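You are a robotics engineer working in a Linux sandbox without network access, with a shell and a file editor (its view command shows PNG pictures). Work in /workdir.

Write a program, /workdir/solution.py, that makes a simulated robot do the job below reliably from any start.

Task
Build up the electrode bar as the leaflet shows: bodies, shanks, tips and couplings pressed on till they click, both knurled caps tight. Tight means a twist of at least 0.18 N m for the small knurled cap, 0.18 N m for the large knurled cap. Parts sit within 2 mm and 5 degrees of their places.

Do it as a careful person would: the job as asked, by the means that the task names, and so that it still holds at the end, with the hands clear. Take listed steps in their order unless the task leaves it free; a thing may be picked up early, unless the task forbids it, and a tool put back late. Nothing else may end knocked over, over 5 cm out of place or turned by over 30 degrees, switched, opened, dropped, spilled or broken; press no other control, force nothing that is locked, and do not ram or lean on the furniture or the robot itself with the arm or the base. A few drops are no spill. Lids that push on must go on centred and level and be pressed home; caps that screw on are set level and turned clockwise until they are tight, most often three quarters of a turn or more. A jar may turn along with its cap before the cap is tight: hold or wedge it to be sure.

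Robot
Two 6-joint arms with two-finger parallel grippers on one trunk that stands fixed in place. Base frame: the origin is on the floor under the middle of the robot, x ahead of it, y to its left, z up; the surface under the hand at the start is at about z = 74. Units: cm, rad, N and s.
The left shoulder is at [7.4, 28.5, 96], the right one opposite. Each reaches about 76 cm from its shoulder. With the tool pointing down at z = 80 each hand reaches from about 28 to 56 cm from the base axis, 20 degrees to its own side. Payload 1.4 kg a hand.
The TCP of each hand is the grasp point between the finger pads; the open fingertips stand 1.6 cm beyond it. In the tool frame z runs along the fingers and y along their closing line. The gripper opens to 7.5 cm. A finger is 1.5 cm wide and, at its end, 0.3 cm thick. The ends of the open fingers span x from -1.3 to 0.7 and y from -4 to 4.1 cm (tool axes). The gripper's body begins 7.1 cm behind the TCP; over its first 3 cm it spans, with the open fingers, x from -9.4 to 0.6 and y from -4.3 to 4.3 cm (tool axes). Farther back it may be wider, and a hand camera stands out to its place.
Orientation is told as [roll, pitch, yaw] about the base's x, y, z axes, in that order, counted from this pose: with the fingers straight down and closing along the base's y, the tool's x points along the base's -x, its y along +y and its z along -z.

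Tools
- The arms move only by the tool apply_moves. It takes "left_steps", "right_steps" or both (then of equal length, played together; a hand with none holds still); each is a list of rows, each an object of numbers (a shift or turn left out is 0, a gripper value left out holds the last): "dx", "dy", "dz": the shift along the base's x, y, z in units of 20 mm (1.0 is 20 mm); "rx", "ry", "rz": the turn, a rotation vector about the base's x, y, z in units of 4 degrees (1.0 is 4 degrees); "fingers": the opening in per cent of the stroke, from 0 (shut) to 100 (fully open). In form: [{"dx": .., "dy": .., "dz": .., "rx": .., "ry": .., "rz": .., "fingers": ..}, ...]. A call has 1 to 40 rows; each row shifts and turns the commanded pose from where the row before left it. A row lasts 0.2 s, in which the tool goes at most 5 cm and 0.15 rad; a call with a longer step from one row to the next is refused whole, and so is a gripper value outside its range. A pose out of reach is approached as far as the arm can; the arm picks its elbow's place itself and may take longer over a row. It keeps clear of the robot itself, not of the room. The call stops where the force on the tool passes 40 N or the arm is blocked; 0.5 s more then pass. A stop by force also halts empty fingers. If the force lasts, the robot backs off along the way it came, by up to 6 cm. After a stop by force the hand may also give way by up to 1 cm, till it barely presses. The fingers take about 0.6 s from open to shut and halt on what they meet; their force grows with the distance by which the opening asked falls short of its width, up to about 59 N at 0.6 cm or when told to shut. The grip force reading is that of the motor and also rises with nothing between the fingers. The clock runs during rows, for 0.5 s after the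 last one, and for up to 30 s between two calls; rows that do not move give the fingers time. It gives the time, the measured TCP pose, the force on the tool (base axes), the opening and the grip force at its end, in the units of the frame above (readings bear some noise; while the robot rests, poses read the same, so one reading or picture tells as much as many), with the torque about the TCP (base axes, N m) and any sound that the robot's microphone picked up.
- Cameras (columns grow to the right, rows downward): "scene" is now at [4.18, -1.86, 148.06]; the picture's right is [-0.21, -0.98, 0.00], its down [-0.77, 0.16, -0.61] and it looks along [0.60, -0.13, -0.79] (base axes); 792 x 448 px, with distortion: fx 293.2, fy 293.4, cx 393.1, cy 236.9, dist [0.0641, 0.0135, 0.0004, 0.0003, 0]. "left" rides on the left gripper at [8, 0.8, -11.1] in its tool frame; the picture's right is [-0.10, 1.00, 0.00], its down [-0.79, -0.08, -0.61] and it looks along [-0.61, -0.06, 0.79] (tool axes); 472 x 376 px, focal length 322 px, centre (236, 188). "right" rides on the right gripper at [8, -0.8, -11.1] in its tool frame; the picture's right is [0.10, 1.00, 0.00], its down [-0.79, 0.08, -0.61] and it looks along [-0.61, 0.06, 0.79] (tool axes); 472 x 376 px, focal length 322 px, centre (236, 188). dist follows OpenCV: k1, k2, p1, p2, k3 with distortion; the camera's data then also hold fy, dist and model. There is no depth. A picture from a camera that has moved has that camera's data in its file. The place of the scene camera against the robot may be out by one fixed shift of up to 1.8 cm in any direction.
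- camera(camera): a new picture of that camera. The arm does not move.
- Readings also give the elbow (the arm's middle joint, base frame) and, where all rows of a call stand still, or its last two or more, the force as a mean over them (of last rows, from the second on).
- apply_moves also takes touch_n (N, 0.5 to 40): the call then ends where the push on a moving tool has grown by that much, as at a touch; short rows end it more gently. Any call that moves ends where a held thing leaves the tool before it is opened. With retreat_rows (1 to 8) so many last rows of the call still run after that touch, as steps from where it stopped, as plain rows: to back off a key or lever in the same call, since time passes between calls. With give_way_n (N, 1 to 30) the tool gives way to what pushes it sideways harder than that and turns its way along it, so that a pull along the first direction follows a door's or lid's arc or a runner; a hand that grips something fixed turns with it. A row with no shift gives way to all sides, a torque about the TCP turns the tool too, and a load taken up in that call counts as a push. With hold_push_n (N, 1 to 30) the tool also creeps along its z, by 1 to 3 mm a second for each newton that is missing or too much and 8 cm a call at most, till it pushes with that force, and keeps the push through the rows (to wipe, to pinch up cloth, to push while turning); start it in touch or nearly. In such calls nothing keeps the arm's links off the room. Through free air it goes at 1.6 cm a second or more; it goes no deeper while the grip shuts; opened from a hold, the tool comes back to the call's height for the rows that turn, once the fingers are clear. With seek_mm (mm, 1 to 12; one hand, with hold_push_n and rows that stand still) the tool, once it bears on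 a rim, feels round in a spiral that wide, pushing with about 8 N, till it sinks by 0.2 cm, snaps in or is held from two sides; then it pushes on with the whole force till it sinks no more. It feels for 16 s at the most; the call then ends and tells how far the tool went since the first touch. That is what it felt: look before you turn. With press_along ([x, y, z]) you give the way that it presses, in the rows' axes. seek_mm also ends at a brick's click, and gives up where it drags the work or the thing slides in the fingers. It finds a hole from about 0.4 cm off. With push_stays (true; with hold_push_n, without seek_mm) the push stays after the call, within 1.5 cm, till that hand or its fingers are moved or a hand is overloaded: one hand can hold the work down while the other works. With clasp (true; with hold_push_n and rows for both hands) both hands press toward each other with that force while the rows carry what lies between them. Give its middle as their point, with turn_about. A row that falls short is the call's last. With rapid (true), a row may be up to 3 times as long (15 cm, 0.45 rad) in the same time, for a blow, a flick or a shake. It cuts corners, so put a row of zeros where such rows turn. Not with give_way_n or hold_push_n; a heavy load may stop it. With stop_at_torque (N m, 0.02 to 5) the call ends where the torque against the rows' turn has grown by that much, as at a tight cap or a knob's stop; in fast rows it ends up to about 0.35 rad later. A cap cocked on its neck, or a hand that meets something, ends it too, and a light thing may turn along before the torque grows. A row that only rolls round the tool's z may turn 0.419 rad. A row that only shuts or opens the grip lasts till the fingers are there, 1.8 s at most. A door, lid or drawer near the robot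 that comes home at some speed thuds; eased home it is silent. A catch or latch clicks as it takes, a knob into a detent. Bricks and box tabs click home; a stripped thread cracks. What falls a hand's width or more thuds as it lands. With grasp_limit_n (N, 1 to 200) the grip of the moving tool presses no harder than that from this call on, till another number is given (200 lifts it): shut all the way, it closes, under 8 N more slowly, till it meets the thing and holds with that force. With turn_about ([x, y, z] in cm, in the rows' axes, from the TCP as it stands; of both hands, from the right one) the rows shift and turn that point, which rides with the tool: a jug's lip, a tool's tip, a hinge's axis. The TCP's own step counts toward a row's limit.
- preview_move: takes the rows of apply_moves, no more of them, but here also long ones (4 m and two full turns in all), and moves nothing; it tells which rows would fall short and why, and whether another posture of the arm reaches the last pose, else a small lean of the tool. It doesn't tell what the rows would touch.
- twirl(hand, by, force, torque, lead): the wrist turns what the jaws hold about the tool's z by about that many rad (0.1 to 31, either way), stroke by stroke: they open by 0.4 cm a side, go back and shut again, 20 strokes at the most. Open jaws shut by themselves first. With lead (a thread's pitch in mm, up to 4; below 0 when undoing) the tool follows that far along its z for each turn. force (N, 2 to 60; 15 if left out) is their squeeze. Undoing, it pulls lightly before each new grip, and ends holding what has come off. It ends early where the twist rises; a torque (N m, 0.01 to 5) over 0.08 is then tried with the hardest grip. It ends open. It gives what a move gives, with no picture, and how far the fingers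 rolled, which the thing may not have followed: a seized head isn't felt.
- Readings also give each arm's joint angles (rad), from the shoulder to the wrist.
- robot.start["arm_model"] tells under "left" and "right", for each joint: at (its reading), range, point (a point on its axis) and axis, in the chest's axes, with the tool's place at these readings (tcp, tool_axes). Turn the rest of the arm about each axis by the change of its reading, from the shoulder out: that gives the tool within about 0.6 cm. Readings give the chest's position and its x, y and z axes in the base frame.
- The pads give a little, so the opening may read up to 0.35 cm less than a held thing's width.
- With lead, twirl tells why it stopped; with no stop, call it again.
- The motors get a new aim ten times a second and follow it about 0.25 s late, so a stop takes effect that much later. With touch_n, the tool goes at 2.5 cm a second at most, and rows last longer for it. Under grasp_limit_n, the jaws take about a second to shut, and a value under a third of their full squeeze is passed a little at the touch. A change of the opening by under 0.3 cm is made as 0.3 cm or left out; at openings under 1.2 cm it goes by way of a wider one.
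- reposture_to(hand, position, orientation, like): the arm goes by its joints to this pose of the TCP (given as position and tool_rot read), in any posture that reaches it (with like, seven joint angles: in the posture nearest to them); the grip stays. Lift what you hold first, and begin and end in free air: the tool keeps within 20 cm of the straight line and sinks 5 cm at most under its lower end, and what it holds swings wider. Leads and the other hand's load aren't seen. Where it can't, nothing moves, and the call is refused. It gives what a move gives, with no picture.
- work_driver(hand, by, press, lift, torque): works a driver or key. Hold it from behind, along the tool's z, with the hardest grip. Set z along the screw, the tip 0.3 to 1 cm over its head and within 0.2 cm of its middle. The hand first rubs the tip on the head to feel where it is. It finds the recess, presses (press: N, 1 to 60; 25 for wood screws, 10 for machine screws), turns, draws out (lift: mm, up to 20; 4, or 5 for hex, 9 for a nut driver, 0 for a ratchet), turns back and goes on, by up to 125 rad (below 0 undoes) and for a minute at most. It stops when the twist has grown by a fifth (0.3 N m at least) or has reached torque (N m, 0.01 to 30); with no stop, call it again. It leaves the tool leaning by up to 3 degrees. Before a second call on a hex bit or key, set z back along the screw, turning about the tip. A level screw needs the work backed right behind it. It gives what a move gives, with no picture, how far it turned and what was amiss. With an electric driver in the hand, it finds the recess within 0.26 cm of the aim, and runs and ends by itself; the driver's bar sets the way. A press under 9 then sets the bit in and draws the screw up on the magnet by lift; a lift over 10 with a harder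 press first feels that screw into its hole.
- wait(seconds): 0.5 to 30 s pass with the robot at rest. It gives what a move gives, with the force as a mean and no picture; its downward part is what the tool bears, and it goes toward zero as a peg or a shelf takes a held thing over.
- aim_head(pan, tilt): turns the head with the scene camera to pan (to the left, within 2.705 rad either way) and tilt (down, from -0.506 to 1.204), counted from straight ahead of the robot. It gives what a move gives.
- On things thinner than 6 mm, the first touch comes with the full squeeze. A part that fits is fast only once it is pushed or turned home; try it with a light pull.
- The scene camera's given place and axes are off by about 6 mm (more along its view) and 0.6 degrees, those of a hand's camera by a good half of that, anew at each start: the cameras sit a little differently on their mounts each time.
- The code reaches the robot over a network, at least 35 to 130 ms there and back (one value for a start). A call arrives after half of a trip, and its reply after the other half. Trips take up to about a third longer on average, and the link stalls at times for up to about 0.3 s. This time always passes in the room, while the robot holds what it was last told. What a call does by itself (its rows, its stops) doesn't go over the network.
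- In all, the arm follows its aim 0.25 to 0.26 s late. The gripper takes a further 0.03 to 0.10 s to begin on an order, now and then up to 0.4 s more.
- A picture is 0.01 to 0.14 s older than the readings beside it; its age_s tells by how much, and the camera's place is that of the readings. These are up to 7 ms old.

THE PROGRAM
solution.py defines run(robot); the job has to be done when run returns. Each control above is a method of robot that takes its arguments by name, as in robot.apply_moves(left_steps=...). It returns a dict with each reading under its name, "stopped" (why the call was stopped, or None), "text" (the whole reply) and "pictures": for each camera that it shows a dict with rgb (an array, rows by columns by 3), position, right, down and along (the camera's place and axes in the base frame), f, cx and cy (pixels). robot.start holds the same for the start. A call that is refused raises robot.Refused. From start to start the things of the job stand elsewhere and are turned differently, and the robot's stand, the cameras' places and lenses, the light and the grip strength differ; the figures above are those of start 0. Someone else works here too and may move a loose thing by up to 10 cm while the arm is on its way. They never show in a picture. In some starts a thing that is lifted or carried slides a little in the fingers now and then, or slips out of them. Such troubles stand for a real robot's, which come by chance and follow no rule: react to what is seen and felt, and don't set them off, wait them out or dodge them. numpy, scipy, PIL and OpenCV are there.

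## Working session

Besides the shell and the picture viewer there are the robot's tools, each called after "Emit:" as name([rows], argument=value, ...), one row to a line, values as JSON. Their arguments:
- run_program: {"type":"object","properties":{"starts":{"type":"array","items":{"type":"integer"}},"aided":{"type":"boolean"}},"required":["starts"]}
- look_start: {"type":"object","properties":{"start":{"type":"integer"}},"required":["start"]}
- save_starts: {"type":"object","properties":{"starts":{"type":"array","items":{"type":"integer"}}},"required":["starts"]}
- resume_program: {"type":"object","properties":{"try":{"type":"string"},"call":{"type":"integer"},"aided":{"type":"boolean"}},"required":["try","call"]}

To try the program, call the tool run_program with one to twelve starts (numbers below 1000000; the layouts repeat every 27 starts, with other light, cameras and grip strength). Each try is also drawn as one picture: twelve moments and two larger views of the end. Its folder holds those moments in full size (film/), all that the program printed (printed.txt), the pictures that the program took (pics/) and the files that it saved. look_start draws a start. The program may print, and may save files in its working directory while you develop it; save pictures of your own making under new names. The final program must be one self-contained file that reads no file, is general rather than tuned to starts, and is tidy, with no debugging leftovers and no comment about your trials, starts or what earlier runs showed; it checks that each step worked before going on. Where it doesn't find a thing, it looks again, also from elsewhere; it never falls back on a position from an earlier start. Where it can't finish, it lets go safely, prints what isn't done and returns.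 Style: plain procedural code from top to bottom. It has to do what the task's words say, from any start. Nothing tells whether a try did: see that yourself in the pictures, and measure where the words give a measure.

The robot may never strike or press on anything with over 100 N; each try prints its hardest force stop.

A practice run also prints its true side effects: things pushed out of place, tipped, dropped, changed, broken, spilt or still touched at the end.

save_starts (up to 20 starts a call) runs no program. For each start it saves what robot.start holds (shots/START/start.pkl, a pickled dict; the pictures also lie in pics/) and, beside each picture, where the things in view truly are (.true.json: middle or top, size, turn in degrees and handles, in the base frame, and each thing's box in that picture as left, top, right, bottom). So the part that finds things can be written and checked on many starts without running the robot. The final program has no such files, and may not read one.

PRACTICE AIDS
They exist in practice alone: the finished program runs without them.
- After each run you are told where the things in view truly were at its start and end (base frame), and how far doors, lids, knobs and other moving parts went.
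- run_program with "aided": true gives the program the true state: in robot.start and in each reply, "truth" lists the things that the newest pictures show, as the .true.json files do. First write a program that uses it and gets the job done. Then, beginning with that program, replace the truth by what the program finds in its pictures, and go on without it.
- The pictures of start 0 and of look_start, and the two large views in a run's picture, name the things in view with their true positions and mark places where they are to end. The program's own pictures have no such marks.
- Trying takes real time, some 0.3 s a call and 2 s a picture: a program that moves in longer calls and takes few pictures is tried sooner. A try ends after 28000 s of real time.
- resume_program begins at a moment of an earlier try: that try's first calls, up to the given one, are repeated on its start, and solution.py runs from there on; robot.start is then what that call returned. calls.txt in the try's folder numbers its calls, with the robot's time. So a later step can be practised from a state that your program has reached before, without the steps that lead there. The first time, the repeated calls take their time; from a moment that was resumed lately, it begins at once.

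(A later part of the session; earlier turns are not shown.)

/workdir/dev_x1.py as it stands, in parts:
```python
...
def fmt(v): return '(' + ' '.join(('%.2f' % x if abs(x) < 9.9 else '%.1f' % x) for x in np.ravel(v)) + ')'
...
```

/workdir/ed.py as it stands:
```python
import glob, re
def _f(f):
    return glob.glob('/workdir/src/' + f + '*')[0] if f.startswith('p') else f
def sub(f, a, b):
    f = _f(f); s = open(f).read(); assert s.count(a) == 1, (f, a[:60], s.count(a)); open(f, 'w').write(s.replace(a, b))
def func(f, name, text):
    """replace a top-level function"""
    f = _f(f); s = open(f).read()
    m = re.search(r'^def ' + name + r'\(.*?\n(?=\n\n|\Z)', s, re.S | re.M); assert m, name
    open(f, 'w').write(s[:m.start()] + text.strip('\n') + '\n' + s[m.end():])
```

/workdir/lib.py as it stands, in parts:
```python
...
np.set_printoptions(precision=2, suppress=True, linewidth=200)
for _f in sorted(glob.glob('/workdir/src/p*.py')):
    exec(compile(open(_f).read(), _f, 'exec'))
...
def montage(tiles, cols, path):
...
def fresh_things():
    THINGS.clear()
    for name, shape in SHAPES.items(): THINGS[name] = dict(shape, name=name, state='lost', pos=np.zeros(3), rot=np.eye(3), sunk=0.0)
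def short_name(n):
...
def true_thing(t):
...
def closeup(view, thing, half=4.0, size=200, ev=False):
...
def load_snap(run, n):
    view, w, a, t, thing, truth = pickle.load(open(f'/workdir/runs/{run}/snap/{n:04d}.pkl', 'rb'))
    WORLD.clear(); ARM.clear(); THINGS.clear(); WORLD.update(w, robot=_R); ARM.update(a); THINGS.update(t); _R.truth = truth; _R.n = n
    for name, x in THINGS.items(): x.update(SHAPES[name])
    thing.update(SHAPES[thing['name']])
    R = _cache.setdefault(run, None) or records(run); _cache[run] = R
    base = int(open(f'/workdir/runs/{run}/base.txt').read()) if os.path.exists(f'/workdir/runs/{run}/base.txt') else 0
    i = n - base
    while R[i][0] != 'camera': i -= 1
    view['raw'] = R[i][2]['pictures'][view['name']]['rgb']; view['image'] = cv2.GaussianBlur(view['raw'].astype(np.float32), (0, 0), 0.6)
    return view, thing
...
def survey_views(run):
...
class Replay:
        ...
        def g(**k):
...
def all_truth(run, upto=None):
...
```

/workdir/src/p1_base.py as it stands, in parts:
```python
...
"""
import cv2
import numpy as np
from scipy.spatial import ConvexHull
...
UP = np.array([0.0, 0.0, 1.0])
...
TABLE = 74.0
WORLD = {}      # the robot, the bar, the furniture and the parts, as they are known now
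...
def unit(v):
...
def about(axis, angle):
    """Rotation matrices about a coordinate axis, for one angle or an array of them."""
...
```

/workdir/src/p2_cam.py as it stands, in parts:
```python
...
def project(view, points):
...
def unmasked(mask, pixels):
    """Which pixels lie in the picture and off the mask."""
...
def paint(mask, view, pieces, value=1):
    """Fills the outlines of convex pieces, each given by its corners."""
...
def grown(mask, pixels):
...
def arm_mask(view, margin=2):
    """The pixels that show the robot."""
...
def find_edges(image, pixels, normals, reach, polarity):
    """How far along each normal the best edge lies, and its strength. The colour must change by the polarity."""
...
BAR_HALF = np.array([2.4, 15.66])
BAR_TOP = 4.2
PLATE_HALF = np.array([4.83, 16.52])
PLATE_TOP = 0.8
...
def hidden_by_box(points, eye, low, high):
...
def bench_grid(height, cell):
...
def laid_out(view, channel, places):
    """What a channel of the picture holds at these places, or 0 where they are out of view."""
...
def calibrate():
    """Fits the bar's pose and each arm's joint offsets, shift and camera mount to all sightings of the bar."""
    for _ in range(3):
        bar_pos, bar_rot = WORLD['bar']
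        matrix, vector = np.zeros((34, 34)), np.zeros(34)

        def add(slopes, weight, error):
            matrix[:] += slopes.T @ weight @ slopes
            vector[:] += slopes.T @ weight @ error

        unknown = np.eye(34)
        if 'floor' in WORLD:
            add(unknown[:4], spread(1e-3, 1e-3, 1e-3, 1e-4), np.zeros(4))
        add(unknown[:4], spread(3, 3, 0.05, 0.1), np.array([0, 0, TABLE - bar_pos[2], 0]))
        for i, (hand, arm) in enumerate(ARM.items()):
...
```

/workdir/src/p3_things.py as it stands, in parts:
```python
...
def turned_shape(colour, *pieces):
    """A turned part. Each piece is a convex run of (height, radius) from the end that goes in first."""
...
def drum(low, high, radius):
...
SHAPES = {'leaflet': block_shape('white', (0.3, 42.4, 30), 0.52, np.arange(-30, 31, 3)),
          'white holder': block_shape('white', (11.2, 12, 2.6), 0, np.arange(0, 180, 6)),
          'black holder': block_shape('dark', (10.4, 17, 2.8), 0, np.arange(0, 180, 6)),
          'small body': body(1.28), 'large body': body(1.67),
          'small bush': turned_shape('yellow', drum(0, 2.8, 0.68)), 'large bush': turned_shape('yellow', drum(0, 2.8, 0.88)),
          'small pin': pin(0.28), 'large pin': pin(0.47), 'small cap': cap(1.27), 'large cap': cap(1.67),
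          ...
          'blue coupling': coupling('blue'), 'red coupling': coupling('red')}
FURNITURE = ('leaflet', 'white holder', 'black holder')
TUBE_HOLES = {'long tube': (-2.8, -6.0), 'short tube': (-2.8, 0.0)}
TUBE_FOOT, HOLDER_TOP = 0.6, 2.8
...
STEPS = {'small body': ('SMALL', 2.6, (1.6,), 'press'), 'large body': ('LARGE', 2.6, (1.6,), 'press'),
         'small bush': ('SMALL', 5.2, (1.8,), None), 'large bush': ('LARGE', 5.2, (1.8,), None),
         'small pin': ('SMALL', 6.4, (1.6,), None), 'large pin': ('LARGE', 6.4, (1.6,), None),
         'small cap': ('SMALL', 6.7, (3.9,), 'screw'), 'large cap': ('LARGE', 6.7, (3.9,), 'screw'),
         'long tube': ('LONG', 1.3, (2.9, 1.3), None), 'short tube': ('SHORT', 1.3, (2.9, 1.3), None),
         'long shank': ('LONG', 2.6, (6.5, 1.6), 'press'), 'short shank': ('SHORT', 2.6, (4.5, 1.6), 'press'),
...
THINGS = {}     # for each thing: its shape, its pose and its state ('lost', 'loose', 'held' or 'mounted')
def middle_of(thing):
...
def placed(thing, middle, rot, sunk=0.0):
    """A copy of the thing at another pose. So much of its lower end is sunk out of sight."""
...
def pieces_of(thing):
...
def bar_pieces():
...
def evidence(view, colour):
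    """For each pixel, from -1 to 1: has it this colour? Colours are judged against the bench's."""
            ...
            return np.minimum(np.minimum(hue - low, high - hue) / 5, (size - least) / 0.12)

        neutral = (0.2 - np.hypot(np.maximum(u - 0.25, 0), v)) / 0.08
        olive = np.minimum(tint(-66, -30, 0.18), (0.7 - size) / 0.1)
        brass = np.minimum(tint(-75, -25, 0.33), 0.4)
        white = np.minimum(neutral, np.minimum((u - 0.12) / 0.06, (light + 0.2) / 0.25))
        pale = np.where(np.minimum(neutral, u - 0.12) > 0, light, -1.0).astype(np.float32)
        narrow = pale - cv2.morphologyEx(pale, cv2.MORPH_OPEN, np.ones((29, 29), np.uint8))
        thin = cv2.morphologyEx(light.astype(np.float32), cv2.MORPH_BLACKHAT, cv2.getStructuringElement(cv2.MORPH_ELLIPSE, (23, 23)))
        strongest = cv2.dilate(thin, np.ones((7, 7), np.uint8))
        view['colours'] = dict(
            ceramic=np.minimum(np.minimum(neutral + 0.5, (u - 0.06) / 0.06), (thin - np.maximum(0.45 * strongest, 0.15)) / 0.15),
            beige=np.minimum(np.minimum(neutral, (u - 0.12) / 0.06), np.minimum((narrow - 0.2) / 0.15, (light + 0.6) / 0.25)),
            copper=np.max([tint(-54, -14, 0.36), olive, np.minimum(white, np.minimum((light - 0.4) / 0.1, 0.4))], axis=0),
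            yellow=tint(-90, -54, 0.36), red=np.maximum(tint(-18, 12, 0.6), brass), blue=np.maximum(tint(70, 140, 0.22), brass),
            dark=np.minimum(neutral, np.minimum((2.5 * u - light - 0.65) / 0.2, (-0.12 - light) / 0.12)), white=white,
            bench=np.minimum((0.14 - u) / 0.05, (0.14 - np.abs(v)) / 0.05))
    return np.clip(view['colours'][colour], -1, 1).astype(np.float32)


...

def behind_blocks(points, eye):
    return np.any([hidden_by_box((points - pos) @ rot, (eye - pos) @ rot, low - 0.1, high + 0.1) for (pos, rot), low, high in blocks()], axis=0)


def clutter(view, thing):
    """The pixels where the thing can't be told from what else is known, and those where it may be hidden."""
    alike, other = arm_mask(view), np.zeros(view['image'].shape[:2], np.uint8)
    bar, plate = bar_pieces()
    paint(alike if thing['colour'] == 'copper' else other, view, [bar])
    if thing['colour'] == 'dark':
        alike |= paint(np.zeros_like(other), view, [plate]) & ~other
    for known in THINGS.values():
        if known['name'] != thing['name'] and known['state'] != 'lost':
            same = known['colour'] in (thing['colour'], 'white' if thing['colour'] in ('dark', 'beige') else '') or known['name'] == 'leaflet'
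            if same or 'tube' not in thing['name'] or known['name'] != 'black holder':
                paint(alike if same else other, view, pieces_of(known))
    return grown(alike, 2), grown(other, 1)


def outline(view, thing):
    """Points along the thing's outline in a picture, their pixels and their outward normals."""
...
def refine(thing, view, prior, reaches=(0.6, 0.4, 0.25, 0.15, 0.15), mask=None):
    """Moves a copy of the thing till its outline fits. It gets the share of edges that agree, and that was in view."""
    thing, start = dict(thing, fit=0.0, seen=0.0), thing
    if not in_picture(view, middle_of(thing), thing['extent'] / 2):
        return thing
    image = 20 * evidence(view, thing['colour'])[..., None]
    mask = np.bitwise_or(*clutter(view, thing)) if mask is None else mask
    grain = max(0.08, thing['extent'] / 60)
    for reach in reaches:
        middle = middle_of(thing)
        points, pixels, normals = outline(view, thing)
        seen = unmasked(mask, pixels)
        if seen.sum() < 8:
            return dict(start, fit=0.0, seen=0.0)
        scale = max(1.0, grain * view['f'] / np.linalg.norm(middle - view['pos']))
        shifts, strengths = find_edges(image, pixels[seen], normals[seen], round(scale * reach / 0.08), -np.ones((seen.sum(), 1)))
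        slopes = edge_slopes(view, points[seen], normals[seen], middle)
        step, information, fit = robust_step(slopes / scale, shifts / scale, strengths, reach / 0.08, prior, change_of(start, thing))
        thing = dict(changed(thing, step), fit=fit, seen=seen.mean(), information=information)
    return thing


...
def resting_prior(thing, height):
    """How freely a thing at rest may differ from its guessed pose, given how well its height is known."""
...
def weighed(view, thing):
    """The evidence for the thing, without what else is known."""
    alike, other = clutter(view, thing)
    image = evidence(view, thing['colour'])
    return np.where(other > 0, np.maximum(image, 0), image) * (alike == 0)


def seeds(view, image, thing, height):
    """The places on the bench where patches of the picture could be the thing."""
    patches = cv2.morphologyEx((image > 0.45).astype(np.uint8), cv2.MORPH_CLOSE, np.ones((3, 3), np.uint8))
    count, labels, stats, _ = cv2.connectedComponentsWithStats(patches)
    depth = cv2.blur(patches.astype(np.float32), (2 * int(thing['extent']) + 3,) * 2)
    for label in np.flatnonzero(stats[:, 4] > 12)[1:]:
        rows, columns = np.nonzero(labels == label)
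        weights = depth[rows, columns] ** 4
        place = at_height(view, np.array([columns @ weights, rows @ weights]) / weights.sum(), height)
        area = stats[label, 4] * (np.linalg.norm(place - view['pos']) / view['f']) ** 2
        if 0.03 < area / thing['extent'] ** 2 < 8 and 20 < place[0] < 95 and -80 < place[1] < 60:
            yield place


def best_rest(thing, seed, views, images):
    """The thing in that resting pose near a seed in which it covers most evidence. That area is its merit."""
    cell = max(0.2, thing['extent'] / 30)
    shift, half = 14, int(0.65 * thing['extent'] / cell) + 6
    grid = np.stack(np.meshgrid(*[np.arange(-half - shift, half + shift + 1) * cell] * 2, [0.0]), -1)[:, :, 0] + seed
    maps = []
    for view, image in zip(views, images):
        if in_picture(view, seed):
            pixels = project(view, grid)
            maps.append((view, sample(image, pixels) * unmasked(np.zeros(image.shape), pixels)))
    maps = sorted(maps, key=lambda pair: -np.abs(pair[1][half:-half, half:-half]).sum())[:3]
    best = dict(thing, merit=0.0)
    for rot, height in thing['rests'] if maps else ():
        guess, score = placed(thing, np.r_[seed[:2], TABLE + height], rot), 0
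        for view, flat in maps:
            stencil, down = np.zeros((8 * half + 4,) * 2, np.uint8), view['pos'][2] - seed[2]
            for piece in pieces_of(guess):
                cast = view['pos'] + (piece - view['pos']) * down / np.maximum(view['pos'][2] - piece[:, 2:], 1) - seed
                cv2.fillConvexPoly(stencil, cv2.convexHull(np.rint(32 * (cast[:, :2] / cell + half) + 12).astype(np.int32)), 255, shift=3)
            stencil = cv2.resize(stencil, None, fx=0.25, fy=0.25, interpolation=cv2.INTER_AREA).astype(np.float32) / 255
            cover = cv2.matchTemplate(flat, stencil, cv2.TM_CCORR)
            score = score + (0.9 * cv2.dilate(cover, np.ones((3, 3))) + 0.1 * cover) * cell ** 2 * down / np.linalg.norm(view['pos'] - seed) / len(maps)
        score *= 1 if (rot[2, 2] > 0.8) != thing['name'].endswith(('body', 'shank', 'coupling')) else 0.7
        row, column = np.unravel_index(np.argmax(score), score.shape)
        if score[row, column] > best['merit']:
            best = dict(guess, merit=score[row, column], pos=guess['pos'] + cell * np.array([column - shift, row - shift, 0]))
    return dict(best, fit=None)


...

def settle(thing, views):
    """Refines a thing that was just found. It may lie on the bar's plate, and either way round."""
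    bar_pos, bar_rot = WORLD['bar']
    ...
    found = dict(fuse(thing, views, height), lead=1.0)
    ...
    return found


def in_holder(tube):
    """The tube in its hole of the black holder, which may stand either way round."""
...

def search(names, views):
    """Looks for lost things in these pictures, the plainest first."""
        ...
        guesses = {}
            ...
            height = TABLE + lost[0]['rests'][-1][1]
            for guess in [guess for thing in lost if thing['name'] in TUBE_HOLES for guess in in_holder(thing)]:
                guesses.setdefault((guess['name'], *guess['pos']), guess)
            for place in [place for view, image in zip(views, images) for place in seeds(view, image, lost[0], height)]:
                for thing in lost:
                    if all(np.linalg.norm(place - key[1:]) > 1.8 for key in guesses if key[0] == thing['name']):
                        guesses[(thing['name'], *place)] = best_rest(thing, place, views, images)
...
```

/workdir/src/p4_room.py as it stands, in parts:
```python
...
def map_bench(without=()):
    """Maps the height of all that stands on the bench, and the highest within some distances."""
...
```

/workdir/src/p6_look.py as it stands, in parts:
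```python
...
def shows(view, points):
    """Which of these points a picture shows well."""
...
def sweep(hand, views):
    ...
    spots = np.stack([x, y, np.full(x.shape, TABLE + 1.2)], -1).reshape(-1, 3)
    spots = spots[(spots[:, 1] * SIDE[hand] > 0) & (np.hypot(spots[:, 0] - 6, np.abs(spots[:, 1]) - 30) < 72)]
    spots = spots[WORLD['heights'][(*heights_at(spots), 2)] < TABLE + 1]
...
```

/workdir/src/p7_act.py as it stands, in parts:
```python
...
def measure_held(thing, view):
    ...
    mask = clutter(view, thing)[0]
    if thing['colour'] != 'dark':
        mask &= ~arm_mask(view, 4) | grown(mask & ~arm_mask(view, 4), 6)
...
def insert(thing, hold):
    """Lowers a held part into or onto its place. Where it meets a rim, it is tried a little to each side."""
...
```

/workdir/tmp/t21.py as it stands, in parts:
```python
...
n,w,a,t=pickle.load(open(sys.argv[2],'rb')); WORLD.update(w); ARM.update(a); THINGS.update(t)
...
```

```bash
cd /workdir && cat > tmp/e3.py <<'E'
import sys; sys.path.insert(0, '/workdir')
from ed import *
func('p3', 'blocks', '''
def behind_blocks(points, eye):
    """Which points the bar or a holder hides."""
    boxes = [(WORLD['bar'], np.r_[-BAR_HALF, 0], np.r_[BAR_HALF, BAR_TOP])]
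    boxes += [((box['pos'], box['rot']), -box['half'], box['half']) for box in map(THINGS.get, HOLDERS) if box['state'] != 'lost']
    return np.any([hidden_by_box((points - pos) @ rot, (eye - pos) @ rot, low, high) for (pos, rot), low, high in boxes], axis=0)
''')
s = open(glob.glob('src/p3*')[0]).read()
i = s.index('def behind_blocks(points, eye):\n    return np.any'); j = s.index('def clutter(')
open(glob.glob('src/p3*')[0], 'w').write(s[:i] + s[j:])
sub('p3', "FURNITURE = ('leaflet', 'white holder', 'black holder')", "HOLDERS = ('white holder', 'black holder')\nFURNITURE = ('leaflet', *HOLDERS)")
func('p3', 'clutter', '''
def clutter(view, thing):
    """The pixels where the thing can't be told from what else is known, and those where parts or blocks may hide it."""
    alike, parts, blocks = arm_mask(view), *np.zeros((2, *view['image'].shape[:2]), np.uint8)
    bar, plate = bar_pieces()
    paint(alike if thing['colour'] == 'copper' else blocks, view, [bar])
    if thing['colour'] == 'dark':
        alike |= paint(np.zeros_like(blocks), view, [plate]) & ~blocks
    for known in THINGS.values():
        if known['name'] != thing['name'] and known['state'] != 'lost':
            same = known['colour'] in (thing['colour'], 'white' if thing['colour'] in ('dark', 'beige') else '') or known['name'] == 'leaflet'
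            paint(alike if same else blocks if known['name'] in HOLDERS else parts, view, pieces_of(known))
    return grown(alike, 2), grown(parts, 1), grown(blocks, 1)
''')
sub('p3', """    mask = np.bitwise_or(*clutter(view, thing)) if mask is None else mask
""", """    if mask is None:
        alike, parts, blocks = clutter(view, thing)
        mask = alike | parts | blocks * (thing['colour'] not in ('ceramic', 'beige'))
""")
sub('p3', """        seen = unmasked(mask, pixels)
        if seen.sum() < 8:
            return dict(start, fit=0.0, seen=0.0)""", """        seen = unmasked(mask, pixels) & ('half' in thing or ~behind_blocks(points, view['pos']))
        if seen.sum() < 8:
            return dict(start, fit=0.0, seen=0.0)""")
sub('p3', """        seen = unmasked(mask, pixels)
        if seen.sum() < 8:
            return dict(thing, fit=0.0, seen=0.0)""", """        seen = unmasked(mask, pixels) & ~behind_blocks(points, view['pos'])
        if seen.sum() < 8:
            return dict(thing, fit=0.0, seen=0.0)""")
sub('p3', """    alike, other = clutter(view, thing)
    image = evidence(view, thing['colour'])
    return np.where(other > 0, np.maximum(image, 0), image) * (alike == 0)""", """    alike, parts, blocks = clutter(view, thing)
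    image = evidence(view, thing['colour'])
    return np.where(parts | blocks, np.maximum(image, 0), image) * (alike == 0)""")
sub('p3', """        if 0.03 < area / thing['extent'] ** 2 < 8 and 20 < place[0] < 95 and -80 < place[1] < 60:
            yield place""", """        if 0.03 < area / thing['extent'] ** 2 < 8 and in_reach(place, 90 if 'half' in thing else 74):
            yield place""")
sub('p3', '''def seeds(view''', '''def in_reach(points, distance):
    return (points[..., 0] > 22) & (np.hypot(points[..., 0] - 6, np.abs(points[..., 1]) - 30) < distance)


def seeds(view''')
sub('p6', "(np.hypot(spots[:, 0] - 6, np.abs(spots[:, 1]) - 30) < 72)", "in_reach(spots, 72)")
sub('p3', """    for rot, height in thing['rests'] if maps else ():
        guess, score""", """    for rot, height in thing['rests'] if maps else ():
        usual = (rot[2, 2] > 0.8) != thing['name'].endswith(('body', 'shank', 'coupling')) and 'tube' not in thing['name']
        if not (usual or thing['upset']):
            continue
        guess, score""")
sub('p3', """        score *= 1 if (rot[2, 2] > 0.8) != thing['name'].endswith(('body', 'shank', 'coupling')) else 0.7
""", """        score *= 1 if usual else 0.7
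""")
sub('p6', "pos=np.zeros(3), rot=np.eye(3), sunk=0.0)", "pos=np.zeros(3), rot=np.eye(3), sunk=0.0, upset=False)")
sub('p3', '''def search(names, views):''', '''def standing(pin, views, images):
    """The pin at the places where most pictures show a thin, dark upright."""
    votes = []
    for level in np.arange(0.4, 4.7, 0.6):
        places = bench_grid(TABLE + level, 0.3)
        votes.append(sum(laid_out(view, cv2.dilate(image, np.ones((4, 4))), places) * (np.linalg.norm(places - view['pos'], axis=-1) < 50)
                         for view, image in zip(views, images)))
    votes = np.clip(votes, -1, 3).mean(0) * in_reach(places, 74)
    for _ in range(5):
        best = np.unravel_index(np.argmax(cv2.blur(votes, (3, 3))), votes.shape)
        for foot in (0, PLATE_TOP) if near_blocks(places[best]) else (0,):
            yield dict(pin, pos=np.r_[places[best][:2], TABLE + foot], rot=np.eye(3), sunk=0.0, merit=3 * votes[best], fit=None)
        votes[np.linalg.norm(places - places[best], axis=-1) < 2] = 0


def search(names, views):''')
sub('p3', """    bar_pos, bar_rot = WORLD['bar']
    ends = (thing['pos'] + np.outer(np.linspace(0, 2, 5), thing['rot'] @ thing['middle']) - bar_pos) @ bar_rot
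    height = 0.5 if 'drums' in thing and (np.abs(ends[:, :2]) < PLATE_HALF + 0.8).all(1).any() else 0.05
""", """    along = thing['pos'] + np.outer(np.linspace(0, 2, 5), thing['rot'] @ thing['middle'])
    height = 0.5 if 'drums' in thing and not thing['sunk'] and near_blocks(along) else 0.05
""")
sub('p3', '''def settle(thing, views):
    """Refines a thing that was just found. It may lie on the bar's plate, and either way round."""''', '''def near_blocks(points):
    """Whether any of these points is over or beside the bar's plate or a holder."""
    areas = [(WORLD['bar'], PLATE_HALF)] + [((THINGS[name]['pos'], THINGS[name]['rot']), THINGS[name]['half'][:2]) for name in HOLDERS]
    return any((np.abs(((points - pos) @ rot)[..., :2]) < half + 0.8).all(-1).any() for (pos, rot), half in areas)


def settle(thing, views):
    """Refines a thing that was just found. It may lie on a block, and either way round."""''')
sub('p3', """            for guess in [guess for thing in lost if thing['name'] in TUBE_HOLES for guess in in_holder(thing)]:
                guesses.setdefault((guess['name'], *guess['pos']), guess)
            for place in [place for view, image in zip(views, images) for place in seeds(view, image, lost[0], height)]:
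                for thing in lost:
""", """            if colour in ('beige', 'ceramic') and not guesses:
                upright = [guess for thing in lost for guess in (in_holder(thing) if colour == 'beige' else standing(thing, views, images))]
                guesses = {(guess['name'], *guess['pos']): guess for guess in upright}
            for place in [place for view, image in zip(views, images) for place in seeds(view, image, lost[0], height)]:
                for thing in [thing for thing in lost if thing['upset'] or colour not in ('beige', 'ceramic')]:
""")
sub('p7', "if thing['colour'] != 'dark':", "if thing['colour'] != 'ceramic':")
sub('lib.py', "    for name, x in THINGS.items(): x.update(SHAPES[name])\n    views = []", "    for name, x in THINGS.items(): x.update(SHAPES[name]); x.setdefault('upset', False)\n    views = []")
E
python3 tmp/e3.py; cat > tmp/bench2.py <<'E'
import sys; sys.path.insert(0,'/workdir')
from lib import *
import time, lib
def errs(truth, names):
    out=[]
    for n in names:
        t=THINGS[n]; c=[u for u in truth if short_name(u['name'])==short_name(n)]
        if t['state']=='lost': out.append(f'{n} LOST'); continue
        if not c: continue
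        m=middle_of(t); u=min(c,key=lambda u:np.linalg.norm(u['centre']-m)); e=m-u['centre']
        if np.linalg.norm(e)>.7 or t['fit']<.7 or 'pin' in n: out.append(f"{n} {fmt(e)} f{t['fit']:.2f}")
    return '; '.join(out)
for run in sys.argv[1:]:
    views,truth=survey_views(run); truth=all_truth(run)
    for t in truth:
        if 'holder' in t['name']:
            h=THINGS[short_name(t['name'])]; h['pos']=np.array(t['centre']); h['rot']=about(2,np.radians(t['yaw']))
    for n in STEPS: THINGS[n]['state']='lost'
    t0=time.time(); search(list(STEPS),views); print(run,'%.0fs'%(time.time()-t0),errs(truth,STEPS))
E
(python3 tmp/bench2.py 027_start{0,2,4,6} & python3 tmp/bench2.py 027_start{7,8,9,10}; wait)
```

```text
027_start7 15s small pin (-0.29 -0.07 -0.20) f0.89; large pin (0.14 0.08 0.00) f0.71; long tube LOST
027_start8 13s small pin (0.30 -0.06 0.25) f0.51; large pin (0.19 0.05 -0.01) f0.60; short tube LOST
027_start9 12s small pin LOST; large pin (0.27 0.13 -0.01) f0.87; short tube LOST
027_start10 12s small pin LOST; large pin LOST; short tube LOST
027_start0 14s small pin LOST; large pin (0.12 0.16 -0.01) f0.70; short tube LOST
027_start2 15s small pin LOST; large pin (0.27 -0.44 0.00) f0.64; small cap (0.00 -0.71 0.00) f1.00; long tube LOST; red coupling (0.42 -0.09 -0.02) f0.67
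027_start4 16s small bush (-0.29 -0.26 0.00) f0.64; small pin LOST; large pin LOST; long tube LOST
027_start6 13s small pin (0.06 -0.04 0.06) f0.77; large pin (-0.13 -0.05 -0.01) f0.71; short tube LOST
```

```bash
cd /workdir && cat > tmp/e4.py <<'E'
import sys; sys.path.insert(0, '/workdir')
from ed import *
sub('p3', """            if colour in ('beige', 'ceramic') and not guesses:
                upright = [guess for thing in lost for guess in (in_holder(thing) if colour == 'beige' else standing(thing, views, images))]
                guesses = {(guess['name'], *guess['pos']): guess for guess in upright}
""", """            for guess in in_holder(lost) if colour == 'beige' else standing(lost, views, images) if colour == 'ceramic' else ():
                guesses.setdefault((guess['name'], *guess['pos']), guess)
""")
func('p3', 'in_holder', '''
def in_holder(tubes):
    """The tubes in their holes of the black holder, which may stand either way round."""
    holder = THINGS['black holder']
    for tube, way in product(tubes, (1, -1) if holder['state'] != 'lost' else ()):
        foot = np.r_[holder['pos'][:2] + way * holder['rot'][:2, :2] @ TUBE_HOLES[tube['name']], TABLE + TUBE_FOOT]
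        yield dict(tube, pos=foot, rot=np.eye(3), sunk=HOLDER_TOP - TUBE_FOOT, merit=50.0, fit=None)
''')
sub('p3', '''def standing(pin, views, images):
    """The pin at the places''', '''def standing(pins, views, images):
    """The pins at the places''')
sub('p3', "for foot in (0, PLATE_TOP) if near_blocks(places[best]) else (0,):", "for pin, foot in product(pins, (0, PLATE_TOP) if near_blocks(places[best]) else (0,)):")
sub('p1', "import cv2\n", "from itertools import product\n\nimport cv2\n")
E
python3 tmp/e4.py; cat > tmp/v6.py <<'E'
import sys; sys.path.insert(0,'/workdir')
from lib import *
tiles=[]
for s in (0,4,9,10,8):
    run=f'027_start{s}'
    views,truth=survey_views(run); truth=all_truth(run)
    for n in ('small pin','large pin'): THINGS[n]['state']='lost'
    T={n:true_thing([u for u in truth if short_name(u['name'])==n][0]) for n in ('small pin','large pin')}
    images=[weighed(v,THINGS['small pin']) for v in views]
    print(run,[fmt(t['pos'][:2]) for t in T.values()],[(fmt(g['pos']),round(g['merit'],1)) for g in standing([THINGS['small pin']],views,images) if g['pos'][2]==74])
    for n,t in T.items():
        t=dict(THINGS[n],pos=t['pos'],rot=np.eye(3))
        fs=[(refine(t,v,resting_prior(t,.05)),v) for v in views]; fs=[f for f in fs if f[0]['seen']>.3]
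        print('   ',n,' '.join('%.2f'%f['fit'] for f,v in fs))
        if n=='small pin' and s!=8 or s==10:
            row=[]
            for f,v in fs[:4]: row+=[closeup(v,f,3.5,130),closeup(v,f,3.5,130,True)]
            while len(row)<8: row.append(row[0]*0)
            tiles+=row
montage(tiles,8,'tmp/a.png')
E
python3 tmp/v6.py
```

```text
027_start0 ['(39.1 -44.7)', '(55.6 -10.3)'] [('(55.6 -10.0 74.0)', np.float32(9.0)), ('(44.8 3.80 74.0)', np.float32(8.9)), ('(50.2 10.4 74.0)', np.float32(8.0)), ('(50.8 -11.2 74.0)', np.float32(9.0)), ('(48.1 7.70 74.0)', np.float32(7.5))]
    small pin 0.48 0.71 0.62 0.74 0.59 0.66 0.72
    large pin 0.74 0.68 0.78 0.70 0.92 0.94 1.00 0.71 0.54 0.61 0.37
027_start4 ['(69.5 -22.9)', '(38.0 -27.2)'] [('(50.8 13.4 74.0)', np.float32(9.0)), ('(45.1 13.7 74.0)', np.float32(8.8)), ('(43.3 21.5 74.0)', np.float32(8.1)), ('(50.8 -0.70 74.0)', np.float32(8.4)), ('(45.1 -15.7 74.0)', np.float32(8.9))]
    small pin 0.58 0.50 0.41 0.62 0.37 0.44 0.16 0.57
    large pin 0.46 0.64 0.41 0.58 0.35 0.50 0.50
027_start9 ['(37.0 11.9)', '(63.2 -32.8)'] [('(49.9 18.5 74.0)', np.float32(8.7)), ('(50.2 -10.9 74.0)', np.float32(8.4)), ('(63.4 -32.8 74.0)', np.float32(7.4)), ('(52.6 33.5 74.0)', np.float32(6.2)), ('(49.9 8.60 74.0)', np.float32(6.4))]
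    small pin 0.66 0.71 0.62
    large pin 0.88 0.95 0.85 0.88 0.79 0.95
027_start10 ['(64.4 -15.7)', '(54.7 -40.4)'] [('(44.8 -15.1 74.0)', np.float32(8.0)), ('(50.8 4.10 74.0)', np.float32(8.6)), ('(45.4 13.7 74.0)', np.float32(7.6)), ('(50.8 1.10 74.0)', np.float32(8.1)), ('(50.5 -2.80 74.0)', np.float32(9.0))]
    small pin 0.84 0.64 0.87 0.43 0.53 0.50 0.82
    large pin 0.84 0.47 0.49 0.25
027_start8 ['(49.0 -9.80)', '(66.0 -17.5)'] [('(49.6 -10.0 74.0)', np.float32(9.0)), ('(50.2 -12.4 74.0)', np.float32(8.5)), ('(49.9 -1.30 74.0)', np.float32(8.0)), ('(50.2 8.60 74.0)', np.float32(8.9)), ('(66.1 -17.2 74.0)', np.float32(7.4))]
    small pin 0.72 0.79 0.88 0.81 0.53 0.69 0.80 0.46
    large pin 0.68 0.57 0.51 0.50 0.65
```

View /workdir/tmp/a.png

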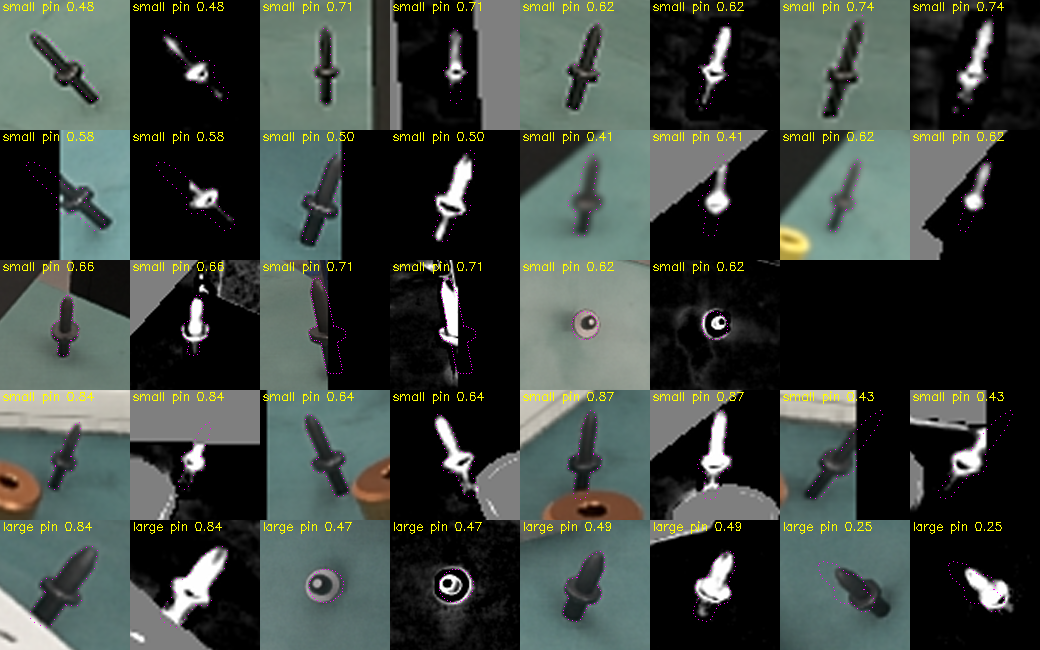

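```bash
cd /workdir && cat > tmp/e5.py <<'E'
import sys; sys.path.insert(0, '/workdir')
from ed import *
sub('p3', """        thin = cv2.morphologyEx(light.astype(np.float32), cv2.MORPH_BLACKHAT, cv2.getStructuringElement(cv2.MORPH_ELLIPSE, (23, 23)))
        strongest = cv2.dilate(thin, np.ones((7, 7), np.uint8))
        view['colours'] = dict(
            ceramic=np.minimum(np.minimum(neutral + 0.5, (u - 0.06) / 0.06), (thin - np.maximum(0.45 * strongest, 0.15)) / 0.15),
""", """        dark = np.minimum(neutral, np.minimum((2.5 * u - light - 0.65) / 0.2, (-0.12 - light) / 0.12))
        thin = cv2.morphologyEx(light.astype(np.float32), cv2.MORPH_BLACKHAT, cv2.getStructuringElement(cv2.MORPH_ELLIPSE, (17, 17)))
        thin = np.minimum(neutral + 0.5, (thin - np.maximum(0.4 * cv2.dilate(thin, np.ones((5, 5))), 0.2)) / 0.15)
        holder = THINGS['black holder']
        on_dark = grown(paint(np.zeros(u.shape, np.uint8), view, bar_pieces() + pieces_of(holder) * (holder['state'] != 'lost')), 3)
        view['colours'] = dict(
            ceramic=np.where(on_dark, thin, np.maximum(thin, dark)),
""")
sub('p3', "dark=np.minimum(neutral, np.minimum((2.5 * u - light - 0.65) / 0.2, (-0.12 - light) / 0.12)), white=white,", "dark=dark, white=white,")
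func('p3', 'standing', '''
def standing(pins, views, images):
    """The pins at the places where most pictures show a thin, dark upright."""
    votes = weights = 0
    for view, image in zip(views, images):
        image = cv2.dilate(image, np.ones((3, 3)))
        for level in np.arange(0.9, 4.2, 0.6):
            places = bench_grid(TABLE + level, 0.3)
            vote = laid_out(view, image, places) * (np.linalg.norm(places - view['pos'], axis=-1) < 50)
            votes, weights = votes + vote, weights + np.abs(vote)
    votes = cv2.blur(votes / (weights + 6), (2, 2)) * in_reach(places, 74)
    ring = cv2.circle(np.zeros((11, 11), np.uint8), (5, 5), 5, 1)
    votes -= 0.7 * cv2.dilate(votes, ring)
    for _ in range(6):
        best = np.unravel_index(np.argmax(votes), votes.shape)
        for pin, foot in product(pins, (0, PLATE_TOP) if near_blocks(places[best]) else (0,)):
            yield dict(pin, pos=np.r_[places[best][:2], TABLE + foot], rot=np.eye(3), sunk=0.0, merit=5 * votes[best], fit=None)
        votes[np.linalg.norm(places - places[best], axis=-1) < 2] = -1
''')
E
python3 tmp/e5.py; cat > tmp/v7.py <<'E'
import sys; sys.path.insert(0,'/workdir')
from lib import *
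for s in sys.argv[1:]:
    run=f'027_start{s}'
    views,truth=survey_views(run); truth=all_truth(run)
    for t in truth:
        if 'holder' in t['name']:
            h=THINGS[short_name(t['name'])]; h['pos']=np.array(t['centre']); h['rot']=about(2,np.radians(t['yaw']))
    for n in ('small pin','large pin','long tube','short tube'): THINGS[n]['state']='lost'
    T={n:true_thing([u for u in truth if short_name(u['name'])==n][0]) for n in ('small pin','large pin')}
    images=[weighed(v,THINGS['small pin']) for v in views]
    G=[g for g in standing([THINGS['small pin']],views,images) if g['pos'][2]==74]
    print(run,' '.join('%s%.1f'%(''.join(n[0].upper() for n,t in T.items() if np.linalg.norm((t['pos']-g['pos'])[:2])<1),g['merit']) for g in G))
    for n,t in T.items():
        print('   ',n, end=' ')
        for m in T:
            f=settle(dict(THINGS[m],pos=t['pos'],rot=np.eye(3)),views); print(m,'%.2f'%f['fit'],end=' ')
        print()
E
(python3 tmp/v7.py 0 2 4 6 > tmp/o1 & python3 tmp/v7.py 7 8 9 10 > tmp/o2; wait; cat tmp/o1 tmp/o2)
```

```text
027_start0 L5.0 S4.1 2.3 2.1 2.0 1.7
    small pin small pin 0.98 large pin 0.50 
    large pin small pin 0.47 large pin 0.92 
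027_start2 S5.5 L3.9 2.4 2.3 2.3 2.2
    small pin small pin 0.93 large pin 0.51 
    large pin small pin 0.45 large pin 0.75 
027_start4 S3.6 L2.3 1.7 1.6 1.5 1.5
    small pin small pin 1.00 large pin 0.51 
    large pin small pin 0.53 large pin 0.96 
027_start6 L3.4 S2.5 2.3 1.8 1.6 1.5
    small pin small pin 0.76 large pin 0.37 
    large pin small pin 0.45 large pin 1.00 
027_start7 L4.1 2.2 S2.0 1.6 1.5 1.5
    small pin small pin 0.78 large pin 0.46 
    large pin small pin 0.47 large pin 0.91 
027_start8 S1.9 1.9 L1.9 1.8 1.6 1.6
    small pin small pin 0.72 large pin 0.44 
    large pin small pin 0.51 large pin 1.00 
027_start9 S3.4 L3.0 1.5 1.5 1.5 1.5
    small pin small pin 0.81 large pin 0.42 
    large pin small pin 0.51 large pin 0.92 
027_start10 S3.3 L2.6 1.7 1.7 1.7 1.6
    small pin small pin 0.98 large pin 0.54 
    large pin small pin 0.41 large pin 0.86 
```

```bash
cd /workdir && (python3 tmp/bench2.py 027_start{0,2,4,6} 025_start{1,3} > tmp/o1 & python3 tmp/bench2.py 027_start{7,8,9,10} 025_start5 > tmp/o2; wait; cat tmp/o1 tmp/o2)
```

```text
027_start0 13s small pin (-0.08 -0.24 -0.02) f0.97; large pin (0.12 0.16 -0.02) f0.88
027_start2 14s small pin (0.06 -0.15 -0.02) f0.94; large pin (0.33 -0.51 -0.01) f0.78; small cap (0.00 -0.71 0.00) f1.00; long tube (-0.06 -0.16 -0.01) f0.51; red coupling (0.42 -0.09 -0.02) f0.67
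027_start4 15s small bush (-0.29 -0.26 0.00) f0.64; small pin (0.04 -0.34 -0.03) f1.00; large pin (-0.24 -0.15 -0.04) f0.96
027_start6 13s small pin (0.10 -0.05 0.17) f0.51; large pin (-0.14 -0.03 -0.01) f1.00
025_start1 9s small bush (-0.06 -0.01 0.00) f0.66; small pin LOST; large pin LOST
025_start3 10s small bush (0.58 -0.43 0.01) f0.96; small pin (0.62 -0.28 -0.01) f0.99; large pin (0.81 -0.39 -0.01) f0.99; large cap (0.13 -1.19 -0.00) f0.88
027_start7 14s small pin (-0.30 -0.07 -0.19) f0.86; large pin (0.12 0.10 -0.01) f0.92
027_start8 12s small pin (0.12 0.06 0.03) f0.70; large pin (0.17 0.02 -0.01) f0.98
027_start9 11s small pin (-0.20 0.14 0.00) f0.84; large pin (0.26 0.13 -0.01) f0.92
027_start10 11s small pin (-0.23 -0.13 -0.03) f0.98; large pin (-0.65 -0.17 -0.03) f0.84
025_start5 12s small pin (-0.01 -0.05 -0.02) f0.83; large pin (14.3 10.3 -0.02) f0.51
```

```bash
cd /workdir && cat > tmp/v8.py <<'E'
import sys,re; sys.path.insert(0,'/workdir')
from lib import *
tiles=[]
for s in (0,6,7,8,9,10):
    run=f'027_start{s}'
    ns=[int(x) for x in re.findall(r'extra #(\d+)',open(f'runs/{run}/out.txt').read())]
    for n in ns:
        v,t=load_snap(run,n)
        im=closeup(dict(v),dict(t,pos=t['pos']),3.2,170)
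        m = middle_of(t); c = project(v, m); r = 3.0 * v['f'] / np.linalg.norm(m - v['pos']); k = 170 / (2 * r)
        d=unit(project(v,m+t['rot'][:,2])-c); Rm=np.array([[d[0],d[1]],[-d[1],d[0]]])*k
        M=np.hstack([Rm,(85-Rm@c)[:,None]]); tiles.append(cv2.warpAffine(v['raw'],M,(170,170),flags=cv2.INTER_CUBIC)[25:145])
montage(tiles,6,'tmp/a.png')
E
python3 tmp/v8.py
```

```text
(no output)
```

View /workdir/tmp/a.png

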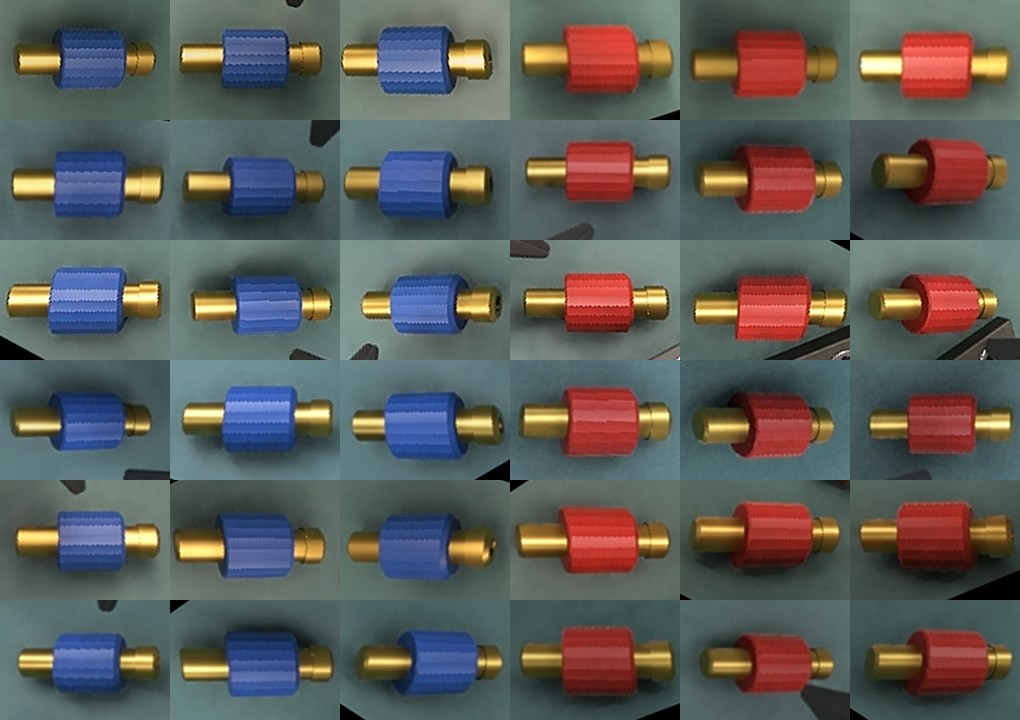

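```bash
cd /workdir && cat > tmp/v9.py <<'E'
import sys,re; sys.path.insert(0,'/workdir')
from lib import *
import lib, copy
data=[]
for s in (0,6,7,8,9,10):
    run=f'027_start{s}'
    for n in [int(x) for x in re.findall(r'extra #(\d+)',open(f'runs/{run}/out.txt').read())][1::1]:
        v,t=load_snap(run,n); t=dict(t); evidence(v,t['colour']); a,b,c=clutter(v,t)
        t=refine(t,v,resting_prior(t,.05),mask=a|b|c); data.append((v,t,a|b|c))
for h in HOLDERS: THINGS[h]['state']='lost'
WORLD['bar']=(np.array([0,0,-100.]),np.eye(3))
def shape(p,colour):
    r0,a,R,b,c,r1,n,r2,L=p
    return turned_shape(colour,drum(0,a,r0),[(a,R-.08),(a+.08,R),(b-c,R),(b,R-c)],drum(b,n,r1),[(n,r2-.05),(n+.05,r2),(L-.1,r2),(L,r2-.1)])
def cost(p,flip=False,show=False):
    out=[]
    for v,t,m in data:
        u=dict(t,**shape(p,t['colour']))
        if flip: u=placed(u,middle_of(u),u['rot']@about(0,np.pi))
        f=refine(u,v,resting_prior(u,.15),(.25,.15,.15),m)
        pts,px,nm=outline(v,f); seen=unmasked(m,px)
        sh,st=find_edges(20*evidence(v,t['colour'])[...,None],px[seen],nm[seen],3,-np.ones((seen.sum(),1)))
        out.append((np.mean(np.minimum(sh**2,4)),f['fit']))
    return np.array(out) if show else np.mean(out,0)[0]
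p=np.array([.5,1.4,.98,3.48,.15,.48,3.95,.58,4.74]); best=cost(p)
for step in (.05,.025):
    for rep in range(2):
        for i in range(9):
            for sg in (1,-1):
                q=p.copy(); q[i]+=sg*step; c=cost(q)
                if c<best: p,best=q,c; break
    print(p,best)
a=cost(p,show=True); b=cost(p,True,True); print((a-b)[:,1].round(2), (b-a)[:,0].round(2), a[:,1].mean())
E
python3 tmp/v9.py & python3 - <<'E'
from lib import *
for run in ('025_start1','025_start5'):
    views,truth=survey_views(run); truth=all_truth(run)
    for n in ('small pin','large pin'):
        t=true_thing([u for u in truth if short_name(u['name'])==n][0]); print(run,n,t['pos'],sum(shows(v,t['pos'][None]+2*UP)[0] for v in views if map_bench() is None))
E
wait
```

```text
025_start1 small pin [ 40.8  -41.1   74.02] 1
025_start1 large pin [ 42.3  -48.1   74.02] 1
025_start5 small pin [57.4   4.3  74.02] 11
025_start5 large pin [ 46.8  -17.2   74.02] 2
[0.5  1.35 0.98 3.53 0.1  0.48 3.95 0.53 4.74] 0.2243253644424875
[0.5  1.35 0.98 3.55 0.15 0.51 3.98 0.55 4.74] 0.1926994191208722
[0.21 0.2  0.27 0.2  0.27 0.28 0.21 0.27 0.22 0.12 0.29 0.21 0.22 0.24 0.13 0.28 0.16 0.24 0.2  0.22 0.22 0.2  0.28 0.17 0.2  0.27 0.17 0.25 0.11 0.13] [0.88 0.71 0.79 0.71 0.89 0.78 0.66 0.78 0.8  0.48 0.95 0.59 0.84 0.93 0.48 1.01 0.65 0.85 0.61 0.64 0.85 0.72 0.85 0.64 0.51 0.92 0.53 0.83 0.32 0.59] 0.9789968945126368
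```

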